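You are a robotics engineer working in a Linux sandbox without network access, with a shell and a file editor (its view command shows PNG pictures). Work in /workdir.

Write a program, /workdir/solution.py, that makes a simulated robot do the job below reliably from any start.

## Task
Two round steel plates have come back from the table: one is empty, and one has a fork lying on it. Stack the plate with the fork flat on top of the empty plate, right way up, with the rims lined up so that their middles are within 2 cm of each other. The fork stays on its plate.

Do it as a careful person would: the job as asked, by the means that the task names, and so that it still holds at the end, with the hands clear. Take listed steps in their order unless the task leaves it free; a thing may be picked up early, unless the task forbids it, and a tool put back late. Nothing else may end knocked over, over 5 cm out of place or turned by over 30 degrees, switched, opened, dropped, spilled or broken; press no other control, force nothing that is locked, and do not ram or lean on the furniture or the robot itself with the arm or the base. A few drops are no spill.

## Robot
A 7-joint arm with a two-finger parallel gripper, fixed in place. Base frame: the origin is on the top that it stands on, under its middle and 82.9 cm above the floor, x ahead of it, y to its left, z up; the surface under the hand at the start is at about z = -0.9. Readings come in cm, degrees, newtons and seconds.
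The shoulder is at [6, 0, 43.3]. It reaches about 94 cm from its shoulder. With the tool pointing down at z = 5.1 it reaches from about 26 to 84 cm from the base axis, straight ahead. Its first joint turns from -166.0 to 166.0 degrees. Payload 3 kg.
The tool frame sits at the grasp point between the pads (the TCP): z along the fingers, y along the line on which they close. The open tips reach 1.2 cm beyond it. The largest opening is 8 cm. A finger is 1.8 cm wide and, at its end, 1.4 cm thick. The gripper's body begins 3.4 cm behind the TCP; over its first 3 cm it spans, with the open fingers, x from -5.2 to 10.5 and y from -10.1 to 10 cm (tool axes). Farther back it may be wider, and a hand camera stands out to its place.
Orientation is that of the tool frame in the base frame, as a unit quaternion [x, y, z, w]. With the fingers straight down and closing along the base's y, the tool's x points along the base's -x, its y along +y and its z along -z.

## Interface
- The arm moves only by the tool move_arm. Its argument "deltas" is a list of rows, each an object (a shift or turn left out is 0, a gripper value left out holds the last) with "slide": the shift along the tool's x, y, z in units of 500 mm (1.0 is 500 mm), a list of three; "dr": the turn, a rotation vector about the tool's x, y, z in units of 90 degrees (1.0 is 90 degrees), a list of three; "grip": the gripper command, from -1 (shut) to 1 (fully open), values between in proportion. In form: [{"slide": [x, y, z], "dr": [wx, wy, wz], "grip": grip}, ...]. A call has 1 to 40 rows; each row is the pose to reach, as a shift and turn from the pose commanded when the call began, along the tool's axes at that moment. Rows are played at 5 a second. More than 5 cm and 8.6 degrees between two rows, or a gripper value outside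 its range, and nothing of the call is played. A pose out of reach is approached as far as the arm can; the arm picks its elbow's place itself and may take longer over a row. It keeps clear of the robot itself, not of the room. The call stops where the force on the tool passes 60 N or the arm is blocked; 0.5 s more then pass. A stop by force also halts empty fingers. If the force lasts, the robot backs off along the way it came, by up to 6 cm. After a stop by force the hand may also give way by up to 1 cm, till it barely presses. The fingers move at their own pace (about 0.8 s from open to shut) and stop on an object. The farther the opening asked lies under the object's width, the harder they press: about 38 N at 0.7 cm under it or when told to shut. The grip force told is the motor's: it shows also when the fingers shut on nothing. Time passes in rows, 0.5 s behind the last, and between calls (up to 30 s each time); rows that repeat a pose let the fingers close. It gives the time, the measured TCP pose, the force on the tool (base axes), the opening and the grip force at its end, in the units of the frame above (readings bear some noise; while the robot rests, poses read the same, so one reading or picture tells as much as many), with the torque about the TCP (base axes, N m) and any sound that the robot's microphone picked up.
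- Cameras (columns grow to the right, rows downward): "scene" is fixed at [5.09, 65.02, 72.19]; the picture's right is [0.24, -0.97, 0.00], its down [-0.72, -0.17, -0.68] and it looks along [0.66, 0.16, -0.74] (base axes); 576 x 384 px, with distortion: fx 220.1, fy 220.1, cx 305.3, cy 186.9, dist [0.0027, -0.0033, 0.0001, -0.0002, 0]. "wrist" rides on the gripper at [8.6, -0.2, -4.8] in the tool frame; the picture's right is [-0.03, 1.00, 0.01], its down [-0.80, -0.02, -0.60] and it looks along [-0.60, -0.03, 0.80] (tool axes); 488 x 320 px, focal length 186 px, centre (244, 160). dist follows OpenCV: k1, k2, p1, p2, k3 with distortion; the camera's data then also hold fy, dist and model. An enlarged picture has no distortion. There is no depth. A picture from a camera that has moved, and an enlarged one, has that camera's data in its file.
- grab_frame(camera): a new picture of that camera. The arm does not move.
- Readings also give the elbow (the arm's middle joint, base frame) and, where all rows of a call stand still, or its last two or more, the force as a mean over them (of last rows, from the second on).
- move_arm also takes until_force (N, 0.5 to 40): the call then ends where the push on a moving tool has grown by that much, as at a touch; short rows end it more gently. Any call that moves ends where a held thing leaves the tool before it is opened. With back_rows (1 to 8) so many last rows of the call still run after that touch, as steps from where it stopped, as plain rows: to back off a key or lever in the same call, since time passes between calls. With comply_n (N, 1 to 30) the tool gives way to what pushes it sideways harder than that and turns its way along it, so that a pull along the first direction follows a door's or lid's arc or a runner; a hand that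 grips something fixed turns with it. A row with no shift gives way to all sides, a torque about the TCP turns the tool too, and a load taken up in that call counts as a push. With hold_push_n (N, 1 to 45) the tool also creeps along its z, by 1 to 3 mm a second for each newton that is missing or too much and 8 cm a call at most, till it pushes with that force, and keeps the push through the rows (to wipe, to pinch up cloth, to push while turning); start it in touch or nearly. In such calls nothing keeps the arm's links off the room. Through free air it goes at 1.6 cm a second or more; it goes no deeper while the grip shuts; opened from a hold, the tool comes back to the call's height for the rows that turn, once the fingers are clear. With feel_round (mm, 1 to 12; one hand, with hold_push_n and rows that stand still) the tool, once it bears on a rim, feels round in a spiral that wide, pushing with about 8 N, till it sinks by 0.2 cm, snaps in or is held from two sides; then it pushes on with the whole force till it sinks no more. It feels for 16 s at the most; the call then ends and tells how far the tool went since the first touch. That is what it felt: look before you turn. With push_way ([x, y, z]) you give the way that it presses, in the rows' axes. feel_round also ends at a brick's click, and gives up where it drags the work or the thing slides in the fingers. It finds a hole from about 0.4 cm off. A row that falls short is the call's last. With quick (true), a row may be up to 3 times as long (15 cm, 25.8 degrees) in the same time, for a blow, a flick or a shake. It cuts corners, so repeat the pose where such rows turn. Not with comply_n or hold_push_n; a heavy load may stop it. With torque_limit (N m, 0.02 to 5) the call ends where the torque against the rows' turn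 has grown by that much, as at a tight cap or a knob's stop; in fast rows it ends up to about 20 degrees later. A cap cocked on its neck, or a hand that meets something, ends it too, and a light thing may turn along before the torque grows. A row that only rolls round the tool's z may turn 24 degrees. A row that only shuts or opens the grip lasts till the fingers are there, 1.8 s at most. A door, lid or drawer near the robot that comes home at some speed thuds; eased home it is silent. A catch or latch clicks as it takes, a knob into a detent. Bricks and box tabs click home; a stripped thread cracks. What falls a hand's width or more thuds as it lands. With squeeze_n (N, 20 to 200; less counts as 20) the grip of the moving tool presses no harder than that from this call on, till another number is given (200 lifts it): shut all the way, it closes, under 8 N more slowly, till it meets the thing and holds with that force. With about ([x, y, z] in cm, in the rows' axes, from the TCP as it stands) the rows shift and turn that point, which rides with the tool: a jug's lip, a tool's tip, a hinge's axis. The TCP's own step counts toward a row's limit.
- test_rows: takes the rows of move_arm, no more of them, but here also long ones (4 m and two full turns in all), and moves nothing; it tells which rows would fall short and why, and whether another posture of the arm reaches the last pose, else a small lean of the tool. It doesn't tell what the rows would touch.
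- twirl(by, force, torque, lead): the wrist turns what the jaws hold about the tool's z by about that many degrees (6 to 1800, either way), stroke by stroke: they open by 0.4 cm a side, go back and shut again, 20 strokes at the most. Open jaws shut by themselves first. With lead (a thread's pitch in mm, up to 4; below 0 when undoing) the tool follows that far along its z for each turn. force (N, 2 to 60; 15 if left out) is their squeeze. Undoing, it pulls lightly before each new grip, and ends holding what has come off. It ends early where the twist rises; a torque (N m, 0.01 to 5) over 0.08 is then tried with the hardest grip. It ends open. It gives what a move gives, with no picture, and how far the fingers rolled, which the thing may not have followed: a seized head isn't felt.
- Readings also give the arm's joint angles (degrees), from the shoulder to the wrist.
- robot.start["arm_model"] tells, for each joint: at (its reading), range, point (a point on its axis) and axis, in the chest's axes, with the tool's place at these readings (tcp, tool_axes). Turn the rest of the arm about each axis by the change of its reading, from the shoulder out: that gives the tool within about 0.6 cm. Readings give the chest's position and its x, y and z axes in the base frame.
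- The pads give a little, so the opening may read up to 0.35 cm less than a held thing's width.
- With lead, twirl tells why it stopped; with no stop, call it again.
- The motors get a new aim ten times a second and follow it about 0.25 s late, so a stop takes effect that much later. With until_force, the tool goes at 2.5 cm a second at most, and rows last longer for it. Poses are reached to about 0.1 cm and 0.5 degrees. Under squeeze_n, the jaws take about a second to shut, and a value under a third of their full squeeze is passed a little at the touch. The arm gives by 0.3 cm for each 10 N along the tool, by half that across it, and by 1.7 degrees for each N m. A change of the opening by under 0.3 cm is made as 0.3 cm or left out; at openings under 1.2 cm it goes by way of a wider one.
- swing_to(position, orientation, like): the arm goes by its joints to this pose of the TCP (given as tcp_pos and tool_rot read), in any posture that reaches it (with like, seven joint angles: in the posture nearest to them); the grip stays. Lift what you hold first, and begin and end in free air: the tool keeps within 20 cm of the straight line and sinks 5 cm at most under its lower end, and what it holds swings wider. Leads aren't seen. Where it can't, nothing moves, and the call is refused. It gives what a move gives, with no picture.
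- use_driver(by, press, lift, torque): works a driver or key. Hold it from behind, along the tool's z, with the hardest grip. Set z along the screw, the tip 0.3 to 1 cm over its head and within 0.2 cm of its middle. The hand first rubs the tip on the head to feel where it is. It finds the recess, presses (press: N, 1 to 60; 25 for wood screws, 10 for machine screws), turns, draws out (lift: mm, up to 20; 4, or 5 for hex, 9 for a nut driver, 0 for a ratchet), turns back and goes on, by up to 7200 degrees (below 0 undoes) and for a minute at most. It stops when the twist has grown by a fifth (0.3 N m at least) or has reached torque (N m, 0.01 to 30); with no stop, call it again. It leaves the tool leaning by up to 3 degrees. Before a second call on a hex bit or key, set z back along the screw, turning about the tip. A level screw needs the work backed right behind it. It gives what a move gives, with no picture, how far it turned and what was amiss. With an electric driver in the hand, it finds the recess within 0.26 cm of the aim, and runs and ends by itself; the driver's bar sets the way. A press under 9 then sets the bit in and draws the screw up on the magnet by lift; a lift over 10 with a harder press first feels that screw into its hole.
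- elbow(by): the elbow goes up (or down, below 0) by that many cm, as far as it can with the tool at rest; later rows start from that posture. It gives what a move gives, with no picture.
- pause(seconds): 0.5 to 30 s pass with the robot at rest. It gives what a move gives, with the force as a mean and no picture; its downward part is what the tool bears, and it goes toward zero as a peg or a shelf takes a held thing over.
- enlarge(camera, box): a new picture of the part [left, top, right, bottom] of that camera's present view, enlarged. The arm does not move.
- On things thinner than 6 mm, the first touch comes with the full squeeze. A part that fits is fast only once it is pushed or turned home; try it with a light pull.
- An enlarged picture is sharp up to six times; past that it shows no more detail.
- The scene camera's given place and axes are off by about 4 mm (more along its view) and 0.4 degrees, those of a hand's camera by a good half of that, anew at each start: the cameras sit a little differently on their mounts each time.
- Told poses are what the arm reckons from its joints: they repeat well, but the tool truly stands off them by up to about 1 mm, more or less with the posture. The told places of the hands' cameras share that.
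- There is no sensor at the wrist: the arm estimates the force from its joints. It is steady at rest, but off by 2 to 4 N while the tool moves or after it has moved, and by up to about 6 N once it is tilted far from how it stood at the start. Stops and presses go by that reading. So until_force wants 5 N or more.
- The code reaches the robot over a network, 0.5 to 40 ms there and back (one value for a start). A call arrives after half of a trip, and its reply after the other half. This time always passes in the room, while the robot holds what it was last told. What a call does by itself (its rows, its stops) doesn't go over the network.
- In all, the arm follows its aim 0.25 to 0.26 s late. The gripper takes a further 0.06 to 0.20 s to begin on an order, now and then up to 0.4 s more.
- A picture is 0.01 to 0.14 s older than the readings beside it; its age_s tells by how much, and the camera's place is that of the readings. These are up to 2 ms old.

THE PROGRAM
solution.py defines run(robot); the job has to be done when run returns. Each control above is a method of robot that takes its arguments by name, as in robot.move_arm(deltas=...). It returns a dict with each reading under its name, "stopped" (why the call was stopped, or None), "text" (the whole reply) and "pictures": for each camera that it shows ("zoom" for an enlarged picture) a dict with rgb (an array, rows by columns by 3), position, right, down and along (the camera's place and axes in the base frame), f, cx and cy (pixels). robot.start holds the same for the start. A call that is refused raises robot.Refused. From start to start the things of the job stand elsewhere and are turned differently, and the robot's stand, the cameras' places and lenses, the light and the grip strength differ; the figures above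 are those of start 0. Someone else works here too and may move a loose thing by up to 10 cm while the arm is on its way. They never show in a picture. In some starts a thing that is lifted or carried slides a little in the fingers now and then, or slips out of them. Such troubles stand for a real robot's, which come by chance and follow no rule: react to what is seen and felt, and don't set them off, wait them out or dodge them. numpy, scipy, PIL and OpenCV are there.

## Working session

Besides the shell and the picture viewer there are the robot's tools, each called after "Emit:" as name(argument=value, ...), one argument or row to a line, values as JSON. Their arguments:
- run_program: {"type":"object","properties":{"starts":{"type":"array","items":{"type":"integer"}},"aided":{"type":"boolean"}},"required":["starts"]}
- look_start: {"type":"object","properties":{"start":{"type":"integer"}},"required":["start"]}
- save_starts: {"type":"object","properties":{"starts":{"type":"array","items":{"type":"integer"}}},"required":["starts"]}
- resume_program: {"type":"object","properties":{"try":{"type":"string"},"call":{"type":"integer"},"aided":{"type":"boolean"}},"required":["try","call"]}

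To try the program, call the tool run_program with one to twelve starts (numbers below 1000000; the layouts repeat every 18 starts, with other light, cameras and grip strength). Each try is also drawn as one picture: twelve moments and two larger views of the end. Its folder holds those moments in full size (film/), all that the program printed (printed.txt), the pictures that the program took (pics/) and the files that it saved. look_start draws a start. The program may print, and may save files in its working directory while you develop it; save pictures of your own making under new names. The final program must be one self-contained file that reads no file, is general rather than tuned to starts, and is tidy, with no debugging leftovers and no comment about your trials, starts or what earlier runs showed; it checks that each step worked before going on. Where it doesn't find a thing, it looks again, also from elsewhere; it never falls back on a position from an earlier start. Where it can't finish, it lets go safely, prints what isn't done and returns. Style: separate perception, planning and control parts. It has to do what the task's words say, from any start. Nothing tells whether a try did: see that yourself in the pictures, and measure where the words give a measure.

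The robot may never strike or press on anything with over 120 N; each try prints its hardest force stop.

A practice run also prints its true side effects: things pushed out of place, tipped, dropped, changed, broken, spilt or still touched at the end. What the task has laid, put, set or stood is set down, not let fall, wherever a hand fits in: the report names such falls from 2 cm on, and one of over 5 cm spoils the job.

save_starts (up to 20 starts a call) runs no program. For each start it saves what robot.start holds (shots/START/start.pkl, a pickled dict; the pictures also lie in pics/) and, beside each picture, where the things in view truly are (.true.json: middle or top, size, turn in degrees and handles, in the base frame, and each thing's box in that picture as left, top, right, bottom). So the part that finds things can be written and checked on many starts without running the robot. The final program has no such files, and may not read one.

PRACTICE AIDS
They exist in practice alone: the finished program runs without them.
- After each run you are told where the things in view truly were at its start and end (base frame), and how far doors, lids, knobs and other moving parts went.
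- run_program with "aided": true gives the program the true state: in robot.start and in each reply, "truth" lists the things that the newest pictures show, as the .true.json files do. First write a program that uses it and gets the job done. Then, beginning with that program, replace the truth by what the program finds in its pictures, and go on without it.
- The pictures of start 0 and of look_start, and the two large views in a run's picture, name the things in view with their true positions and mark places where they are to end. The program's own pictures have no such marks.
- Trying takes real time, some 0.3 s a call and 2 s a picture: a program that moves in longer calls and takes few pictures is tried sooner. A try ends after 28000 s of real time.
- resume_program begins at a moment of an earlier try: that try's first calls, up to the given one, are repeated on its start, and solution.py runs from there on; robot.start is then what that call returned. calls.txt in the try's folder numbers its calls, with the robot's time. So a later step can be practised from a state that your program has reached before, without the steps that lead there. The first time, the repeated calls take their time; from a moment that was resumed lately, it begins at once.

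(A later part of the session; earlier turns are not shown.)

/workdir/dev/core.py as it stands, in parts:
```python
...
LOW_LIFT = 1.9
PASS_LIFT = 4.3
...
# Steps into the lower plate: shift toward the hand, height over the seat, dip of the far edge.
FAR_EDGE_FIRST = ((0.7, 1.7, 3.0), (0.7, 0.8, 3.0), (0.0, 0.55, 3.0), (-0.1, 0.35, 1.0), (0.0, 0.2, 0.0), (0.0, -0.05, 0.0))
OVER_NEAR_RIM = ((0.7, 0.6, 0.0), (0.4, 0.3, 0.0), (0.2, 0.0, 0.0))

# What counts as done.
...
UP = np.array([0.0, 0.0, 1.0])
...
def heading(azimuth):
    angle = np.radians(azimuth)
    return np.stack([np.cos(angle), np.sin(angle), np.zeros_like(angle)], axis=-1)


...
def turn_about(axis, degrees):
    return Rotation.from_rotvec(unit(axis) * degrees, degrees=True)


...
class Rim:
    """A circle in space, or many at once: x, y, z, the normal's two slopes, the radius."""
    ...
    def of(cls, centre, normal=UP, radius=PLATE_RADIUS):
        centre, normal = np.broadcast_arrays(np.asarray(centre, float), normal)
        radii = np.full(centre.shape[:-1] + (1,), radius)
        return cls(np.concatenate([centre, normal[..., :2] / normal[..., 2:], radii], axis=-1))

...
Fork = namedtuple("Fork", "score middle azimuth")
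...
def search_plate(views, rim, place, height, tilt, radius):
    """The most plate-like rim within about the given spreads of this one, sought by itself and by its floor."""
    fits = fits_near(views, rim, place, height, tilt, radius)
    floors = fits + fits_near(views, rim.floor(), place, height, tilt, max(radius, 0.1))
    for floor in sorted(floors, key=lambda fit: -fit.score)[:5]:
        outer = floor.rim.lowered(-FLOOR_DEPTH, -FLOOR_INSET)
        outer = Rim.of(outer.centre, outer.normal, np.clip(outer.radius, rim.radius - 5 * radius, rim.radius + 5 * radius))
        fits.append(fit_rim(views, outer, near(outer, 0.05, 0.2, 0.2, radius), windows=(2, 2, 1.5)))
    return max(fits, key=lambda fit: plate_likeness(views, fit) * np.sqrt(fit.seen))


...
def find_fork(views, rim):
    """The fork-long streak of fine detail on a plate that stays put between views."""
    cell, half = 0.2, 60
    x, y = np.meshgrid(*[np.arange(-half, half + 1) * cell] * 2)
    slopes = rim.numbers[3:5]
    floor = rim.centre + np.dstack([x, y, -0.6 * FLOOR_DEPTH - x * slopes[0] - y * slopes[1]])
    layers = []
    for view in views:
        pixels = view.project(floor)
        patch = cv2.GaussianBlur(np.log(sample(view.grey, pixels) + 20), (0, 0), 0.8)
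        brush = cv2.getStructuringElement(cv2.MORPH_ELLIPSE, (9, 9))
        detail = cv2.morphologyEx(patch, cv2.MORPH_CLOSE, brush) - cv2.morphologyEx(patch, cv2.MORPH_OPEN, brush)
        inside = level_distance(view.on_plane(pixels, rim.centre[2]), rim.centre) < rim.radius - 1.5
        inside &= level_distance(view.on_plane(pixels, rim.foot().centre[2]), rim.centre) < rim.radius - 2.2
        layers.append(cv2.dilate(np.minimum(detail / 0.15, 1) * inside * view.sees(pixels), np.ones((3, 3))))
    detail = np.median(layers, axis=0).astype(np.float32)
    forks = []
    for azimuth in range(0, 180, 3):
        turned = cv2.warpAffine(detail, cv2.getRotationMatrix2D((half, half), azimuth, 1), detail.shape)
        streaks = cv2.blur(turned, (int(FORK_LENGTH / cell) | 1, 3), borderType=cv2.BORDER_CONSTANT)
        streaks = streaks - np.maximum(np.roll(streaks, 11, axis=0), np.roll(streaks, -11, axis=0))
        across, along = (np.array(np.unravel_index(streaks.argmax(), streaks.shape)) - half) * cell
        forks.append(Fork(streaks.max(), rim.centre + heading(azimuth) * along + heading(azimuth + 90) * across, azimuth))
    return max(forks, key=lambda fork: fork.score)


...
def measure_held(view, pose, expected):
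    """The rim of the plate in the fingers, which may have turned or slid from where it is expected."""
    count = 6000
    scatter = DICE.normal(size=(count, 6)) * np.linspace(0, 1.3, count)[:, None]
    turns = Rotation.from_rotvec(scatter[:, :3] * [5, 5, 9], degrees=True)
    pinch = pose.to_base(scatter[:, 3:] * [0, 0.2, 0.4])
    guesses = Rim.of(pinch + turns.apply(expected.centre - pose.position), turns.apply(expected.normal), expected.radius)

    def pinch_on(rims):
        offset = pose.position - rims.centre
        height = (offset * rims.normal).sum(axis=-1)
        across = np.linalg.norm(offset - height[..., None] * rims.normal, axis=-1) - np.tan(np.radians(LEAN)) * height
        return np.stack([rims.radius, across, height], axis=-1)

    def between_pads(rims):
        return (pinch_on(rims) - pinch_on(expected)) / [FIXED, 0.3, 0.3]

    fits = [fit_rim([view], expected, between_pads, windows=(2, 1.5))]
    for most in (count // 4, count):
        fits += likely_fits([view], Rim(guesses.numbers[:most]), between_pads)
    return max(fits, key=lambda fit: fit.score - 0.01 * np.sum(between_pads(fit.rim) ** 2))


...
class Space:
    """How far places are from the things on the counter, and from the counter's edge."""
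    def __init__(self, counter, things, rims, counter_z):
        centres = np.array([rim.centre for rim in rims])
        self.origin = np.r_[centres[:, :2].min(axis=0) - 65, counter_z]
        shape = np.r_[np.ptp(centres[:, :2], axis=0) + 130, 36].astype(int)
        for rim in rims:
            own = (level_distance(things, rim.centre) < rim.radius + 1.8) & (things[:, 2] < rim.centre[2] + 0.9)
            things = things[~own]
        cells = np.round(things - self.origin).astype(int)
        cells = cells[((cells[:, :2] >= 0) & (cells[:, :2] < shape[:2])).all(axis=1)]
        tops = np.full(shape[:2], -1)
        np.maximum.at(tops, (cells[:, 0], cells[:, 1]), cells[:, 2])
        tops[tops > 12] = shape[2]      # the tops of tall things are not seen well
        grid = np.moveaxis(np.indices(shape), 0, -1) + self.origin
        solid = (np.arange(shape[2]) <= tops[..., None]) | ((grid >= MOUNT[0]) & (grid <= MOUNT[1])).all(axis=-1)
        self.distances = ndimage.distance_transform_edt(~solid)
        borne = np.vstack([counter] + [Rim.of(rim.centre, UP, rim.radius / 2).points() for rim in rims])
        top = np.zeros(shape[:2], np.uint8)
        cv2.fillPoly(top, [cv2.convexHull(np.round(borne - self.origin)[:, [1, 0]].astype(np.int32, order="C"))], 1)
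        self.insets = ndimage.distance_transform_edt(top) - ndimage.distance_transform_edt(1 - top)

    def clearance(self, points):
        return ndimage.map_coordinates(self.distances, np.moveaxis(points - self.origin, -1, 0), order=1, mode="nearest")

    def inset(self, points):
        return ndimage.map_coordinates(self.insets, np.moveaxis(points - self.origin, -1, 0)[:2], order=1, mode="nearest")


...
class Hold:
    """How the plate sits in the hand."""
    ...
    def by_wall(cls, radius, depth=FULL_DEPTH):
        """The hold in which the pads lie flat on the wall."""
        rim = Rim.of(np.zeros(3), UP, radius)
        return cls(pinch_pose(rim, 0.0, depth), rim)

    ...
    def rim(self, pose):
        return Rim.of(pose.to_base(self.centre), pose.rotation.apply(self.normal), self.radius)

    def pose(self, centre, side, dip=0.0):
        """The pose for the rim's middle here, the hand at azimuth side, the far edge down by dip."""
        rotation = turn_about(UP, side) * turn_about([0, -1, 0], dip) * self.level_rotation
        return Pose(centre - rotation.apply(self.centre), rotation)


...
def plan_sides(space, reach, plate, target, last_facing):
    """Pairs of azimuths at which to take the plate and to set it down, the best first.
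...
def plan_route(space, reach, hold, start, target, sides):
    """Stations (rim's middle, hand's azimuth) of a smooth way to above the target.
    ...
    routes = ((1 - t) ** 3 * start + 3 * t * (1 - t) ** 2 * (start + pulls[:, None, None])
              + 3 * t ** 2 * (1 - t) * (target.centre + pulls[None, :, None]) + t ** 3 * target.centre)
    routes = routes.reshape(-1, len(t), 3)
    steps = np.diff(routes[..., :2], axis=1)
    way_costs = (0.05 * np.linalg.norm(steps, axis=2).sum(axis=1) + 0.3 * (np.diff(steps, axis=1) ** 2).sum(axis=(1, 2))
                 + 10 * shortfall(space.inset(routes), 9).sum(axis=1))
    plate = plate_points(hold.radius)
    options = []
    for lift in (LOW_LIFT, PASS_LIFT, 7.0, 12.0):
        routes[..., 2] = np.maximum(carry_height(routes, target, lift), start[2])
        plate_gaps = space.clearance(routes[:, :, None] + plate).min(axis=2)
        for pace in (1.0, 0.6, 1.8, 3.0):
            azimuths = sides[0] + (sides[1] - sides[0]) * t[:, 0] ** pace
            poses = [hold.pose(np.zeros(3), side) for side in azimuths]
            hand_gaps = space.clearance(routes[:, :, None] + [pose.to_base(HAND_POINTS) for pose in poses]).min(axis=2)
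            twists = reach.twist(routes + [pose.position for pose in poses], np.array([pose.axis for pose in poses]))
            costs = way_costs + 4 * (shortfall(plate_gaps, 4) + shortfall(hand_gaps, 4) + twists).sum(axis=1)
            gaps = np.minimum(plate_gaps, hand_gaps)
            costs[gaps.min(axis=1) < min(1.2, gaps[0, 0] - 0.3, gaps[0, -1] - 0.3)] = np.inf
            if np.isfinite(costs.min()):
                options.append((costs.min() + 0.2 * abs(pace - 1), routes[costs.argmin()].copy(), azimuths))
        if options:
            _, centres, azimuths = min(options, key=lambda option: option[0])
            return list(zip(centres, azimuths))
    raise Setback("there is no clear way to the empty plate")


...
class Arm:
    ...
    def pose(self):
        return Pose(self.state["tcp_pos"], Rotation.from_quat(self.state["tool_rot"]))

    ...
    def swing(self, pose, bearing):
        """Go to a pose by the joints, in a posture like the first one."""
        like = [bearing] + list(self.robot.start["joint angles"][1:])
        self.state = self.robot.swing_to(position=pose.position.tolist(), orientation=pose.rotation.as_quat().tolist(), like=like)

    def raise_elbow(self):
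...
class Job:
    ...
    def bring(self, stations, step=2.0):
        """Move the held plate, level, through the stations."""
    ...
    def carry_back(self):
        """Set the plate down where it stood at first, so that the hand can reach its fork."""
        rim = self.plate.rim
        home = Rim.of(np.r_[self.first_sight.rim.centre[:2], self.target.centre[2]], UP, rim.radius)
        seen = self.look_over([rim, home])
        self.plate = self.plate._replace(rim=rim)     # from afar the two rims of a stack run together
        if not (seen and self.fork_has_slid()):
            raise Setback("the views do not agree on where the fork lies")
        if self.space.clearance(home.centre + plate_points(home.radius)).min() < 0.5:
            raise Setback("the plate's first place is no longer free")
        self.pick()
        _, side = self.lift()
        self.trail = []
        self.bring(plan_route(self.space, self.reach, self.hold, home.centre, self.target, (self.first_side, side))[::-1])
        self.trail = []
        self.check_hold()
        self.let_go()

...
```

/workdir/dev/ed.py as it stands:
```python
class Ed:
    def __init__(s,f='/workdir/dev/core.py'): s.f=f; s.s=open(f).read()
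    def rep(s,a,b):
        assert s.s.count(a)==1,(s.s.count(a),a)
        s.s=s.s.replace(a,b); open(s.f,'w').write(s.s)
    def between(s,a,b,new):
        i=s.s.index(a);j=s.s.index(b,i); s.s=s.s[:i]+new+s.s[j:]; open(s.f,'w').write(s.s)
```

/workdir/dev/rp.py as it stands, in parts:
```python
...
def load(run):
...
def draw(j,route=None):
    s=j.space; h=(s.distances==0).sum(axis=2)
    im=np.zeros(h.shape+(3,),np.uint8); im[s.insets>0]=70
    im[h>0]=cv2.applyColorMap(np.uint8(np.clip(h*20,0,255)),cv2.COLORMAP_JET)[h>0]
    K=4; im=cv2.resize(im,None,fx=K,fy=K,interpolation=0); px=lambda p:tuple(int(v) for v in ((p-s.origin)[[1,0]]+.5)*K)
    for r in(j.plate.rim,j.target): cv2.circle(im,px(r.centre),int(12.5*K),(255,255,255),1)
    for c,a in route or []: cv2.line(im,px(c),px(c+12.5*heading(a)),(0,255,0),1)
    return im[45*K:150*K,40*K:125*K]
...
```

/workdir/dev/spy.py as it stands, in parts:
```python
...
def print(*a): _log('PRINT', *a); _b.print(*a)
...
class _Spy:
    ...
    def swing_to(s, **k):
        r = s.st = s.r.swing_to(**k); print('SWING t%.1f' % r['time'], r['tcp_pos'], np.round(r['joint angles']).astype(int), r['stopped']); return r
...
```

```bash
cd /workdir/dev && python3 - <<'E'
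import pickle
d=pickle.load(open('/workdir/runs/035_start130/data.pkl','rb'))
print(d.keys(), d['start'].keys())
for t in d['start'].get('truth',[]): print(t)
E
```

```text
dict_keys(['P', 'start']) dict_keys(['stopped', 'text', 'time', 'tcp_pos', 'tool_rot', 'wrist_force', 'torque', 'opening', 'grasp_force', 'joint angles', 'elbow', 'chest position', 'chest axes', 'truth', 'arm_model'])
{'name': 'steel plate', 'centre': [31.6, 23.3, 0.9], 'size': [25.2, 24.6, 2.5], 'yaw': -138.0, 'tilt': 0, 'foot_top_z': [-0.4, 2.1]}
{'name': 'steel plate', 'centre': [68.6, 35.2, 0.9], 'size': [25.2, 24.6, 2.5], 'yaw': 135.0, 'tilt': 0, 'foot_top_z': [-0.4, 2.1]}
{'name': 'small steel bowl', 'centre': [55.1, 17.4, 1.6], 'size': [9.6, 9.4, 4.1], 'yaw': -95.0, 'tilt': 0, 'foot_top_z': [-0.4, 3.7]}
{'name': 'tea strainer', 'centre': [40.1, 9.4, 1.8], 'size': [17.4, 6.1, 4.5], 'yaw': -138.0, 'tilt': 0, 'foot_top_z': [-0.4, 4.1], 'handles': [[42.9, 11.9, 0.9]]}
{'name': 'tea pan', 'centre': [49.8, -1.7, 4.5], 'size': [28.8, 14.5, 9.8], 'yaw': -139.0, 'tilt': 0, 'foot_top_z': [-0.4, 9.4], 'handles': [[43.6, -7.5, 7.2]]}
{'name': 'fork', 'centre': [31.6, 23.3, 1.1], 'size': [19.5, 2.5, 2.2], 'yaw': -138.0, 'tilt': 0, 'foot_top_z': [0.0, 2.2], 'handles': [[33.7, 25.1, 0.7]]}
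{'name': 'rice cooker heat dial', 'centre': [64.5, 0.1, 4.8], 'handles': [[64.6, -0.1, 4.8]], 'moves': 'turns', 'axis': [-0.67, 0.75, 0.0], 'pivot': [65.2, -0.7, 4.8], 'now': 210.0, 'shut_open': [210.0, 0.0]}
{'name': 'steel tumbler', 'centre': [27.1, -3.0, 4.2], 'size': [7.4, 7.2, 9.2], 'yaw': -142.0, 'tilt': 0, 'foot_top_z': [-0.4, 8.8]}
{'name': 'rice cooker lid', 'centre': [71.9, -8.1, 17.4], 'size': [20.0, 19.7, 6.3], 'yaw': -138.0, 'tilt': 0, 'foot_top_z': [14.2, 20.5], 'handles': [[71.9, -8.1, 19.7]]}
{'name': 'rice cooker', 'centre': [71.9, -8.2, 7.2], 'size': [25.5, 19.7, 15.2], 'yaw': -138.0, 'tilt': 0, 'foot_top_z': [-0.4, 14.9], 'handles': [[62.9, -16.2, 11.1], [80.8, -0.1, 11.1]]}
{'name': 'rice tin lid', 'centre': [46.8, -22.1, 9.1], 'size': [7.3, 7.1, 1.6], 'yaw': 171.0, 'tilt': 0, 'foot_top_z': [8.4, 9.9]}
{'name': 'top left drawer unit drawer', 'centre': [54.6, 27.4, -13.3], 'handles': [[38.1, 45.9, -11.6]], 'moves': 'slides', 'axis': [-0.67, 0.75, 0.0], 'now': 0.0, 'shut_open': [0.0, 47.5]}
{'name': 'steel tumbler', 'centre': [22.9, -12.0, 4.2], 'size': [7.4, 7.2, 9.2], 'yaw': -138.0, 'tilt': 0, 'foot_top_z': [-0.4, 8.8]}
{'name': 'rice tin', 'centre': [46.8, -22.1, 4.6], 'size': [6.6, 6.6, 10.0], 'yaw': 171.0, 'tilt': 0, 'foot_top_z': [-0.4, 9.6]}
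{'name': 'blender speed dial', 'centre': [86.4, 17.7, 8.1], 'handles': [[86.4, 17.6, 8.1]], 'moves': 'turns', 'axis': [0.67, -0.74, -0.06], 'pivot': [87.1, 16.8, 8.0], 'now': 0.0, 'shut_open': [0.0, 120.0]}
{'name': 'lump of jaggery', 'centre': [36.0, -21.5, 1.3], 'size': [2.5, 3.0, 2.6], 'yaw': -146.0, 'tilt': 0, 'foot_top_z': [0.0, 2.6]}
```

```bash
cd /workdir/dev && cat > comp2.py <<'E'
import sys,pickle,glob,numpy as np
from core import *
rows=[]
for f in sorted(glob.glob('/tmp/sp_*.pkl')):
    a,reach,plate,target=pickle.load(open(f,'rb'))
    tr=pickle.load(open(f'/workdir/runs/{f[8:-4]}/data.pkl','rb'))['start']['truth']
    tr=[t for t in tr if 'size' in t and t['name'] not in('steel plate','fork')]
    s=Space(*a); h=(s.distances==0); h=h.sum(axis=2)*h[...,0]
    lab,n=ndimage.label(ndimage.binary_dilation(h>0,np.ones((3,3))),np.ones((3,3)))
    for k in range(1,n+1):
        m=(lab==k)&(h>0); xy=np.argwhere(m)+s.origin[:2]
        d=min(np.linalg.norm(xy-r.centre[:2],axis=1).min()-12.5 for r in (plate.rim,target))
        if d>15: continue
        best=(99,'')
        for t in tr:
            R=turn_about(UP,-t['yaw']).as_matrix()[:2,:2]
            q=np.maximum(abs((xy-t['centre'][:2])@R.T)-np.array(t['size'][:2])/2,0)
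            best=min(best,(np.median(np.linalg.norm(q,axis=1)),t['name']))
        c=np.round(a[1]-s.origin).astype(int); ok=((c[:,:2]>=0)&(c[:,:2]<h.shape)).all(1); c=c[ok]
        rows.append((int(m.sum()),int(m[c[:,0],c[:,1]].sum()),int(h[m].max()),round(d),round(best[0],1),best[1],f[12:-4]))
rows.sort()
for r in rows:
    if r[0]<25: print(*r,sep=',',end=' | ')
print(); print([r for r in rows if r[0]>=25 and r[4]>1.5])
E
python3 comp2.py
```

```text
1,1,4,14,30.8,rice cooker,start134 | 1,4,5,1,6.1,small steel bowl,start130 | 1,18,11,5,22.4,tea strainer,start40 | 2,2,8,5,7.3,rice cooker,start126 | 2,8,36,1,24.4,small steel bowl,start7 | 2,8,36,4,8.3,tea strainer,start39 | 2,11,12,6,18.4,tea strainer,start5 | 2,15,36,-6,32.4,rice cooker,start43 | 2,17,36,7,3.1,steel tumbler,start3 | 2,19,4,1,7.0,small steel bowl,start40 | 3,8,7,3,21.9,small steel bowl,start130 | 3,11,3,2,29.7,small steel bowl,start109 | 4,9,3,5,45.1,tea pan,start118 | 4,14,12,9,99,,start41 | 4,37,12,11,99,,start123 | 4,49,11,10,27.4,steel tumbler,start40 | 4,57,11,7,25.4,steel tumbler,start130 | 4,73,12,14,99,,start121 | 5,8,4,3,26.3,rice cooker,start134 | 5,17,3,4,47.0,tea strainer,start54 | 5,93,11,11,27.7,tea strainer,start15 | 6,23,5,0,34.3,tea pan,start118 | 6,25,4,15,53.1,rice cooker,start43 | 6,42,11,3,17.8,tea strainer,start15 | 6,87,11,6,99,,start121 | 8,43,4,4,27.3,small steel bowl,start110 | 8,83,12,11,28.7,tea strainer,start30 | 9,106,12,6,21.4,tea strainer,start30 | 9,136,11,11,0.0,steel tumbler,start2 | 10,41,6,8,40.6,small steel bowl,start42 | 11,48,5,8,40.6,small steel bowl,start132 | 11,137,36,1,19.1,tea strainer,start132 | 12,143,12,3,99,,start123 | 14,29,3,9,38.9,rice cooker,start43 | 14,164,36,4,22.4,tea strainer,start138 | 15,209,11,10,0.0,steel tumbler,start109 | 16,244,10,12,0.0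,steel tumbler,start7 | 17,203,36,1,18.6,tea strainer,start42 | 20,188,7,13,38.7,rice cooker lid,start138 | 20,302,11,11,0.0,steel tumbler,start130 | 24,90,4,5,47.0,tea strainer,start140 | 24,374,10,9,0.0,steel tumbler,start134 | 
[(25, 106, 9, 14, np.float64(41.0), 'small steel bowl', 'start30'), (25, 213, 11, 11, np.float64(37.8), 'rice cooker lid', 'start122'), (25, 240, 9, 15, np.float64(40.2), 'small steel bowl', 'start2'), (26, 117, 5, 9, np.float64(35.8), 'small steel bowl', 'start110'), (28, 67, 5, 9, np.float64(49.8), 'tea strainer', 'start43'), (28, 168, 10, 11, np.float64(34.1), 'rice cooker', 'start140'), (28, 241, 12, 10, np.float64(40.7), 'small steel bowl', 'start1'), (28, 243, 36, 11, np.float64(38.3), 'rice cooker', 'start109'), (31, 175, 13, 11, np.float64(36.8), 'rice cooker', 'start134'), (31, 267, 13, 5, np.float64(34.6), 'rice cooker lid', 'start46'), (32, 242, 36, 5, np.float64(50.1), 'tea strainer', 'start10'), (32, 294, 6, 2, np.float64(3.9), 'tea pan', 'start122'), (33, 285, 36, 10, np.float64(14.7), 'blender', 'start19'), (33, 307, 36, 11, np.float64(52.7), 'tea strainer', 'start54'), (34, 279, 11, 11, np.float64(41.4), 'small steel bowl', 'start32'), (34, 298, 36, 4, np.float64(34.7), 'rice cooker lid', 'start28'), (35, 144, 5, 10, np.float64(40.1), 'small steel bowl', 'start7'), (35, 232, 36, 11, np.float64(40.6), 'small steel bowl', 'start36'), (37, 169, 4, 11, np.float64(41.4), 'small steel bowl', 'start39'), (37, 297, 36, 4, 99, '', 'start136'), (39, 297, 4, 10, np.float64(42.8), 'small steel bowl', 'start130'), (40, 236, 5, 11, np.float64(35.5), 'small steel bowl', 'start109'), (41, 211, 36, 10, np.float64(36.6), 'rice cooker', 'start44'), (41, 248, 4, 10, np.float64(36.0), 'small steel bowl', 'start1'), (41, 249, 5, 15, np.float64(40.4),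 'small steel bowl', 'start5'), (42, 130, 4, 2, np.float64(38.5), 'small steel bowl', 'start36'), (42, 409, 36, 12, np.float64(36.6), 'rice cooker lid', 'start108'), (43, 142, 7, 4, np.float64(52.9), 'tea pan', 'start122'), (45, 201, 5, 11, np.float64(49.5), 'tea strainer', 'start3'), (45, 375, 36, 6, np.float64(28.3), 'small steel bowl', 'start36'), (46, 238, 5, 4, np.float64(34.3), 'small steel bowl', 'start128'), (46, 272, 5, 4, np.float64(34.3), 'small steel bowl', 'start2'), (47, 243, 36, 2, np.float64(34.1), 'rice cooker lid', 'start118'), (47, 581, 36, 3, np.float64(19.4), 'rice cooker lid', 'start1'), (48, 309, 5, 9, np.float64(43.7), 'small steel bowl', 'start40'), (49, 209, 6, 5, np.float64(37.7), 'small steel bowl', 'start32'), (50, 373, 36, 13, 99, '', 'start121'), (50, 468, 36, 11, np.float64(34.0), 'rice cooker', 'start126'), (51, 272, 4, 12, np.float64(38.4), 'small steel bowl', 'start134'), (53, 497, 36, 6, np.float64(40.7), 'tea strainer', 'start54'), (54, 423, 5, 15, 99, '', 'start41'), (58, 440, 5, 15, 99, '', 'start121'), (61, 627, 5, 13, np.float64(36.7), 'small steel bowl', 'start138'), (62, 729, 7, 4, np.float64(9.4), 'tea strainer', 'start54'), (63, 287, 5, 12, np.float64(49.1), 'tea strainer', 'start44'), (64, 773, 6, 1, np.float64(10.9), 'tea strainer', 'start140'), (66, 380, 5, 14, np.float64(40.0), 'small steel bowl', 'start30'), (67, 991, 6, 2, np.float64(7.2), 'tea strainer', 'start44'), (72, 287, 5, 12, np.float64(57.6), 'tea strainer', 'start54'), (73, 1089, 36, 1, 99, '', 'start41'), (77, 1020, 11, 1, 99, '', 'start136'), (80, 366, 5, 12, np.float64(46.2), 'small steel bowl', 'start108'), (81, 1049, 6, 1, np.float64(15.8), 'tea pan', 'start122'), (82, 283, 5, 7, np.float64(45.8), 'small steel bowl', 'start36'), (83, 1098, 11, 1, 99, '', 'start121'),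 (83, 1359, 36, 11, np.float64(26.9), 'tea pan', 'start40'), (94, 702, 36, 11, np.float64(13.4), 'rice cooker', 'start140'), (96, 1731, 11, 1, 99, '', 'start123'), (97, 1765, 36, 14, np.float64(29.0), 'small steel bowl', 'start42'), (101, 1141, 36, 7, np.float64(12.1), 'rice cooker', 'start5'), (104, 386, 5, 11, np.float64(45.9), 'small steel bowl', 'start126'), (104, 962, 36, 5, np.float64(41.0), 'tea strainer', 'start10'), (111, 1141, 36, 6, 99, '', 'start136'), (113, 1630, 36, 5, np.float64(16.7), 'rice cooker lid', 'start138'), (114, 1523, 36, 7, 99, '', 'start41'), (115, 237, 3, 5, np.float64(41.3), 'small steel bowl', 'start109'), (115, 1351, 36, 3, np.float64(12.9), 'rice cooker', 'start109'), (115, 1423, 36, 5, 99, '', 'start123'), (116, 1224, 36, 6, np.float64(16.3), 'rice cooker lid', 'start46'), (117, 1113, 36, 5, np.float64(16.5), 'rice cooker lid', 'start118'), (125, 1427, 36, 6, np.float64(16.3), 'rice cooker lid', 'start108'), (127, 1347, 36, 11, np.float64(30.0), 'tea pan', 'start32'), (127, 1568, 36, 10, np.float64(33.9), 'small steel bowl', 'start110'), (129, 1812, 36, 11, np.float64(13.7), 'rice cooker', 'start130'), (131, 1575, 36, 11, np.float64(14.4), 'rice cooker', 'start43'), (132, 1359, 36, 5, np.float64(16.7), 'rice cooker lid', 'start28'), (132, 1440, 36, 6, np.float64(14.0), 'rice cooker', 'start126'), (134, 1282, 36, 12, np.float64(14.6), 'rice cooker', 'start39'), (134, 2009, 36, 10, np.float64(33.5), 'small steel bowl', 'start128'), (135, 1944, 36, 12, np.float64(15.1), 'rice cooker', 'start7'), (145, 2007, 36, 10, np.float64(32.3), 'tea pan', 'start2'), (197, 2597, 11, 1, np.float64(7.8), 'tea strainer', 'start128'), (236, 3436, 36, 11, np.float64(18.7), 'tea strainer', 'start36'), (262, 3646, 36, 11, np.float64(17.4), 'tea strainer', 'start54'),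 (269, 5456, 36, 3, 99, '', 'start41'), (272, 4449, 36, 6, 99, '', 'start136'), (279, 848, 5, 2, np.float64(31.3), 'blender', 'start19'), (284, 4106, 13, 1, np.float64(10.4), 'tea strainer', 'start110'), (291, 5692, 36, 2, 99, '', 'start123'), (296, 4264, 13, 1, np.float64(1.8), 'tea pan', 'start43'), (300, 4330, 36, 1, np.float64(8.6), 'tea strainer', 'start10'), (303, 4257, 36, 0, np.float64(3.0), 'tea pan', 'start46'), (318, 4953, 36, 6, np.float64(3.8), 'tea pan', 'start15'), (337, 5817, 36, 1, np.float64(3.1), 'tea pan', 'start28'), (343, 5195, 36, 3, np.float64(5.6), 'tea pan', 'start19'), (350, 6059, 36, 1, np.float64(3.0), 'tea pan', 'start118'), (357, 5314, 36, 6, np.float64(4.8), 'tea pan', 'start134'), (369, 6099, 36, 6, np.float64(3.9), 'tea pan', 'start44'), (376, 5699, 36, 11, np.float64(2.1), 'tea pan', 'start122'), (438, 6654, 36, 3, 99, '', 'start121'), (457, 7249, 36, 1, np.float64(5.2), 'tea pan', 'start30'), (496, 7665, 36, 1, np.float64(5.2), 'tea pan', 'start3')]
```

```bash
cd /workdir/dev && python3 - <<'E'
from ed import *
e=Ed()
e.rep("""        tops[tops > 12] = shape[2]      # the tops of tall things are not seen well
""","""        patches = ndimage.label(ndimage.maximum_filter(tops, 3) >= 0, np.ones((3, 3)))[0] * (tops >= 0)
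        specks = np.bincount(patches.ravel())[patches] < 7
        tops[specks] = 2                # too narrow to be anything tall
        tops[tops > 12] = shape[2]      # the tops of tall things are not seen well
""")
E
cat > comp3.py <<'E'
import sys,pickle,glob,numpy as np
from core import *
import rp
I=[]
for f in sorted(glob.glob('/tmp/sp_*.pkl')):
    st=int(f[:-4].split('start')[1])
    if sys.argv[1:] and str(st) not in sys.argv[1:]: continue
    a,reach,plate,target=pickle.load(open(f,'rb'))
    s=Space(*a)
    sides=plan_sides(s,reach,plate,target,None)
    route=plan_route(s,reach,Hold.by_wall(12.55),plate.rim.centre+1.9*UP,target,sides[0])
    print(st,'L',st%18,'lift %.1f'%(route[0][0][2]-target.centre[2]),'turn %.0f'%(sides[0][1]-sides[0][0]),end=' | ')
    class J: space=s
    J.plate=plate;J.target=target
    I.append(rp.draw(J,route))
if sys.argv[1:]: cv2.imwrite('view.png',np.hstack(I))
E
python3 comp3.py 32 122 130 140
```

```text
32 L 14 lift 7.0 turn 64 | 122 L 14 lift 1.9 turn 69 | 130 L 4 lift 2.0 turn 7 | 140 L 14 lift 1.9 turn 69 | 
```

View /workdir/dev/view.png

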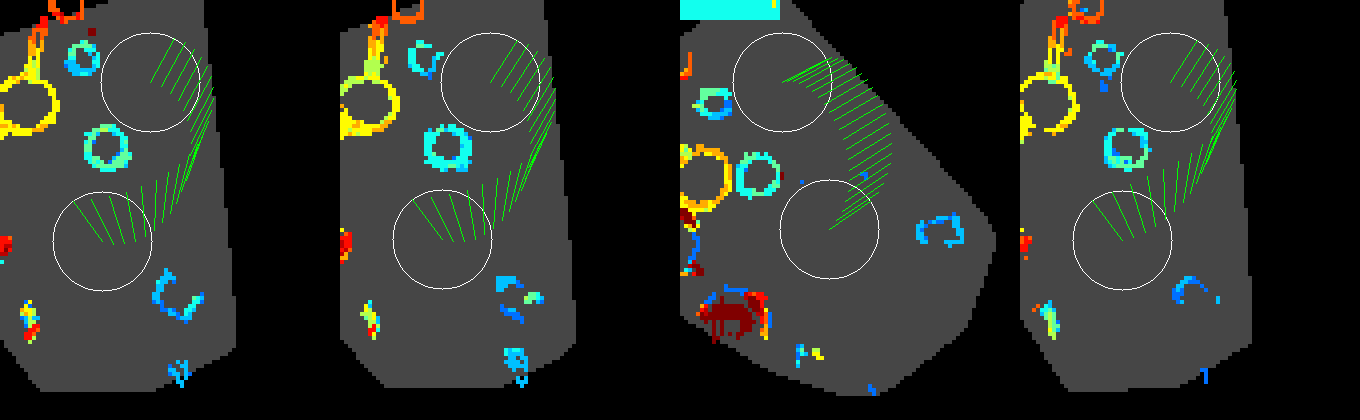

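```bash
cd /workdir/dev && python3 - <<'E'
from ed import *
e=Ed()
e.rep("    for lift in (LOW_LIFT, PASS_LIFT, 7.0, 12.0):\n","    for lift, margin in ((LOW_LIFT, 1.2), (PASS_LIFT, 1.2), (PASS_LIFT, 0.6), (7.0, 1.2), (12.0, 1.2)):\n")
e.rep("< min(1.2, gaps[0, 0] - 0.3","< min(margin, gaps[0, 0] - 0.3")
e.rep("""FAR_EDGE_FIRST = ((0.7, 1.7, 3.0), (0.7, 0.8, 3.0), (0.0, 0.55, 3.0), (-0.1, 0.35, 1.0), (0.0, 0.2, 0.0), (0.0, -0.05, 0.0))
""","""FAR_EDGE_FIRST = ((0.7, 1.7, 3.0), (0.7, 0.8, 3.0), (0.0, 0.55, 3.0), (-0.1, 0.35, 1.0),
                  (0.0, 0.2, 0.0), (0.0, -0.05, 0.0))
""")
e.rep("""        outer = Rim.of(outer.centre, outer.normal, np.clip(outer.radius, rim.radius - 5 * radius, rim.radius + 5 * radius))
""","""        size = np.clip(outer.radius, rim.radius - 5 * radius, rim.radius + 5 * radius)
        outer = Rim.of(outer.centre, outer.normal, size)
""")
e.rep("""        forks.append(Fork(streaks.max(), rim.centre + heading(azimuth) * along + heading(azimuth + 90) * across, azimuth))
""","""        middle = rim.centre + heading(azimuth) * along + heading(azimuth + 90) * across
        forks.append(Fork(streaks.max(), middle, azimuth))
""")
e.rep("""    guesses = Rim.of(pinch + turns.apply(expected.centre - pose.position), turns.apply(expected.normal), expected.radius)
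""","""    centres = pinch + turns.apply(expected.centre - pose.position)
    guesses = Rim.of(centres, turns.apply(expected.normal), expected.radius)
""")
e.rep("""        return ndimage.map_coordinates(self.distances, np.moveaxis(points - self.origin, -1, 0), order=1, mode="nearest")
""","""        cells = np.moveaxis(points - self.origin, -1, 0)
        return ndimage.map_coordinates(self.distances, cells, order=1, mode="nearest")
""")
e.rep("""        return ndimage.map_coordinates(self.insets, np.moveaxis(points - self.origin, -1, 0)[:2], order=1, mode="nearest")
""","""        cells = np.moveaxis(points - self.origin, -1, 0)
        return ndimage.map_coordinates(self.insets, cells[:2], order=1, mode="nearest")
""")
e.rep("""        self.state = self.robot.swing_to(position=pose.position.tolist(), orientation=pose.rotation.as_quat().tolist(), like=like)
""","""        orientation = pose.rotation.as_quat().tolist()
        self.state = self.robot.swing_to(position=pose.position.tolist(), orientation=orientation, like=like)
""")
e.rep("""        self.bring(plan_route(self.space, self.reach, self.hold, home.centre, self.target, (self.first_side, side))[::-1])
""","""        route = plan_route(self.space, self.reach, self.hold, home.centre, self.target, (self.first_side, side))
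        self.bring(route[::-1])
""")
E
awk 'length>120{print FILENAME": "FNR}' core.py; python3 comp3.py
```

```text
110 L 2 lift 1.9 turn 1 | 1 L 1 lift 2.1 turn 0 | 121 L 13 lift 1.9 turn -2 | 2 L 2 lift 1.9 turn 1 | 40 L 4 lift 1.9 turn 7 | 41 L 5 lift 2.0 turn 1 | 42 L 6 lift 2.0 turn 13 | 43 L 7 lift 1.9 turn 1 | 36 L 0 lift 1.9 turn -1 | 15 L 15 lift 1.9 turn -2 | 19 L 1 lift 1.9 turn 0 | 28 L 10 lift 1.9 turn 3 | 3 L 3 lift 2.0 turn 2 | 7 L 7 lift 2.0 turn 1 | 123 L 15 lift 2.0 turn -2 | 32 L 14 lift 4.3 turn 64 | 39 L 3 lift 1.9 turn -2 | 118 L 10 lift 2.3 turn 3 | 30 L 12 lift 2.1 turn 14 | 5 L 5 lift 1.9 turn 1 | 46 L 10 lift 2.2 turn 9 | 54 L 0 lift 2.0 turn -1 | 108 L 0 lift 2.0 turn -1 | 109 L 1 lift 1.9 turn 0 | 122 L 14 lift 1.9 turn 69 | 10 L 10 lift 2.1 turn 3 | 44 L 8 lift 1.9 turn 0 | 126 L 0 lift 1.9 turn -1 | 128 L 2 lift 2.1 turn 1 | 130 L 4 lift 2.0 turn 7 | 132 L 6 lift 1.9 turn 13 | 134 L 8 lift 1.9 turn 0 | 136 L 10 lift 1.9 turn 3 | 138 L 12 lift 1.9 turn 9 | 140 L 14 lift 1.9 turn 69 | 
```

```bash
cd /workdir && cp dev/core.py dev/core_v19.py && cp dev/core.py solution.py && python3 -c "import solution" && grep -n -i -E "truth|open\(|pickle|debug|trial" solution.py
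```

```text
(no output)
```

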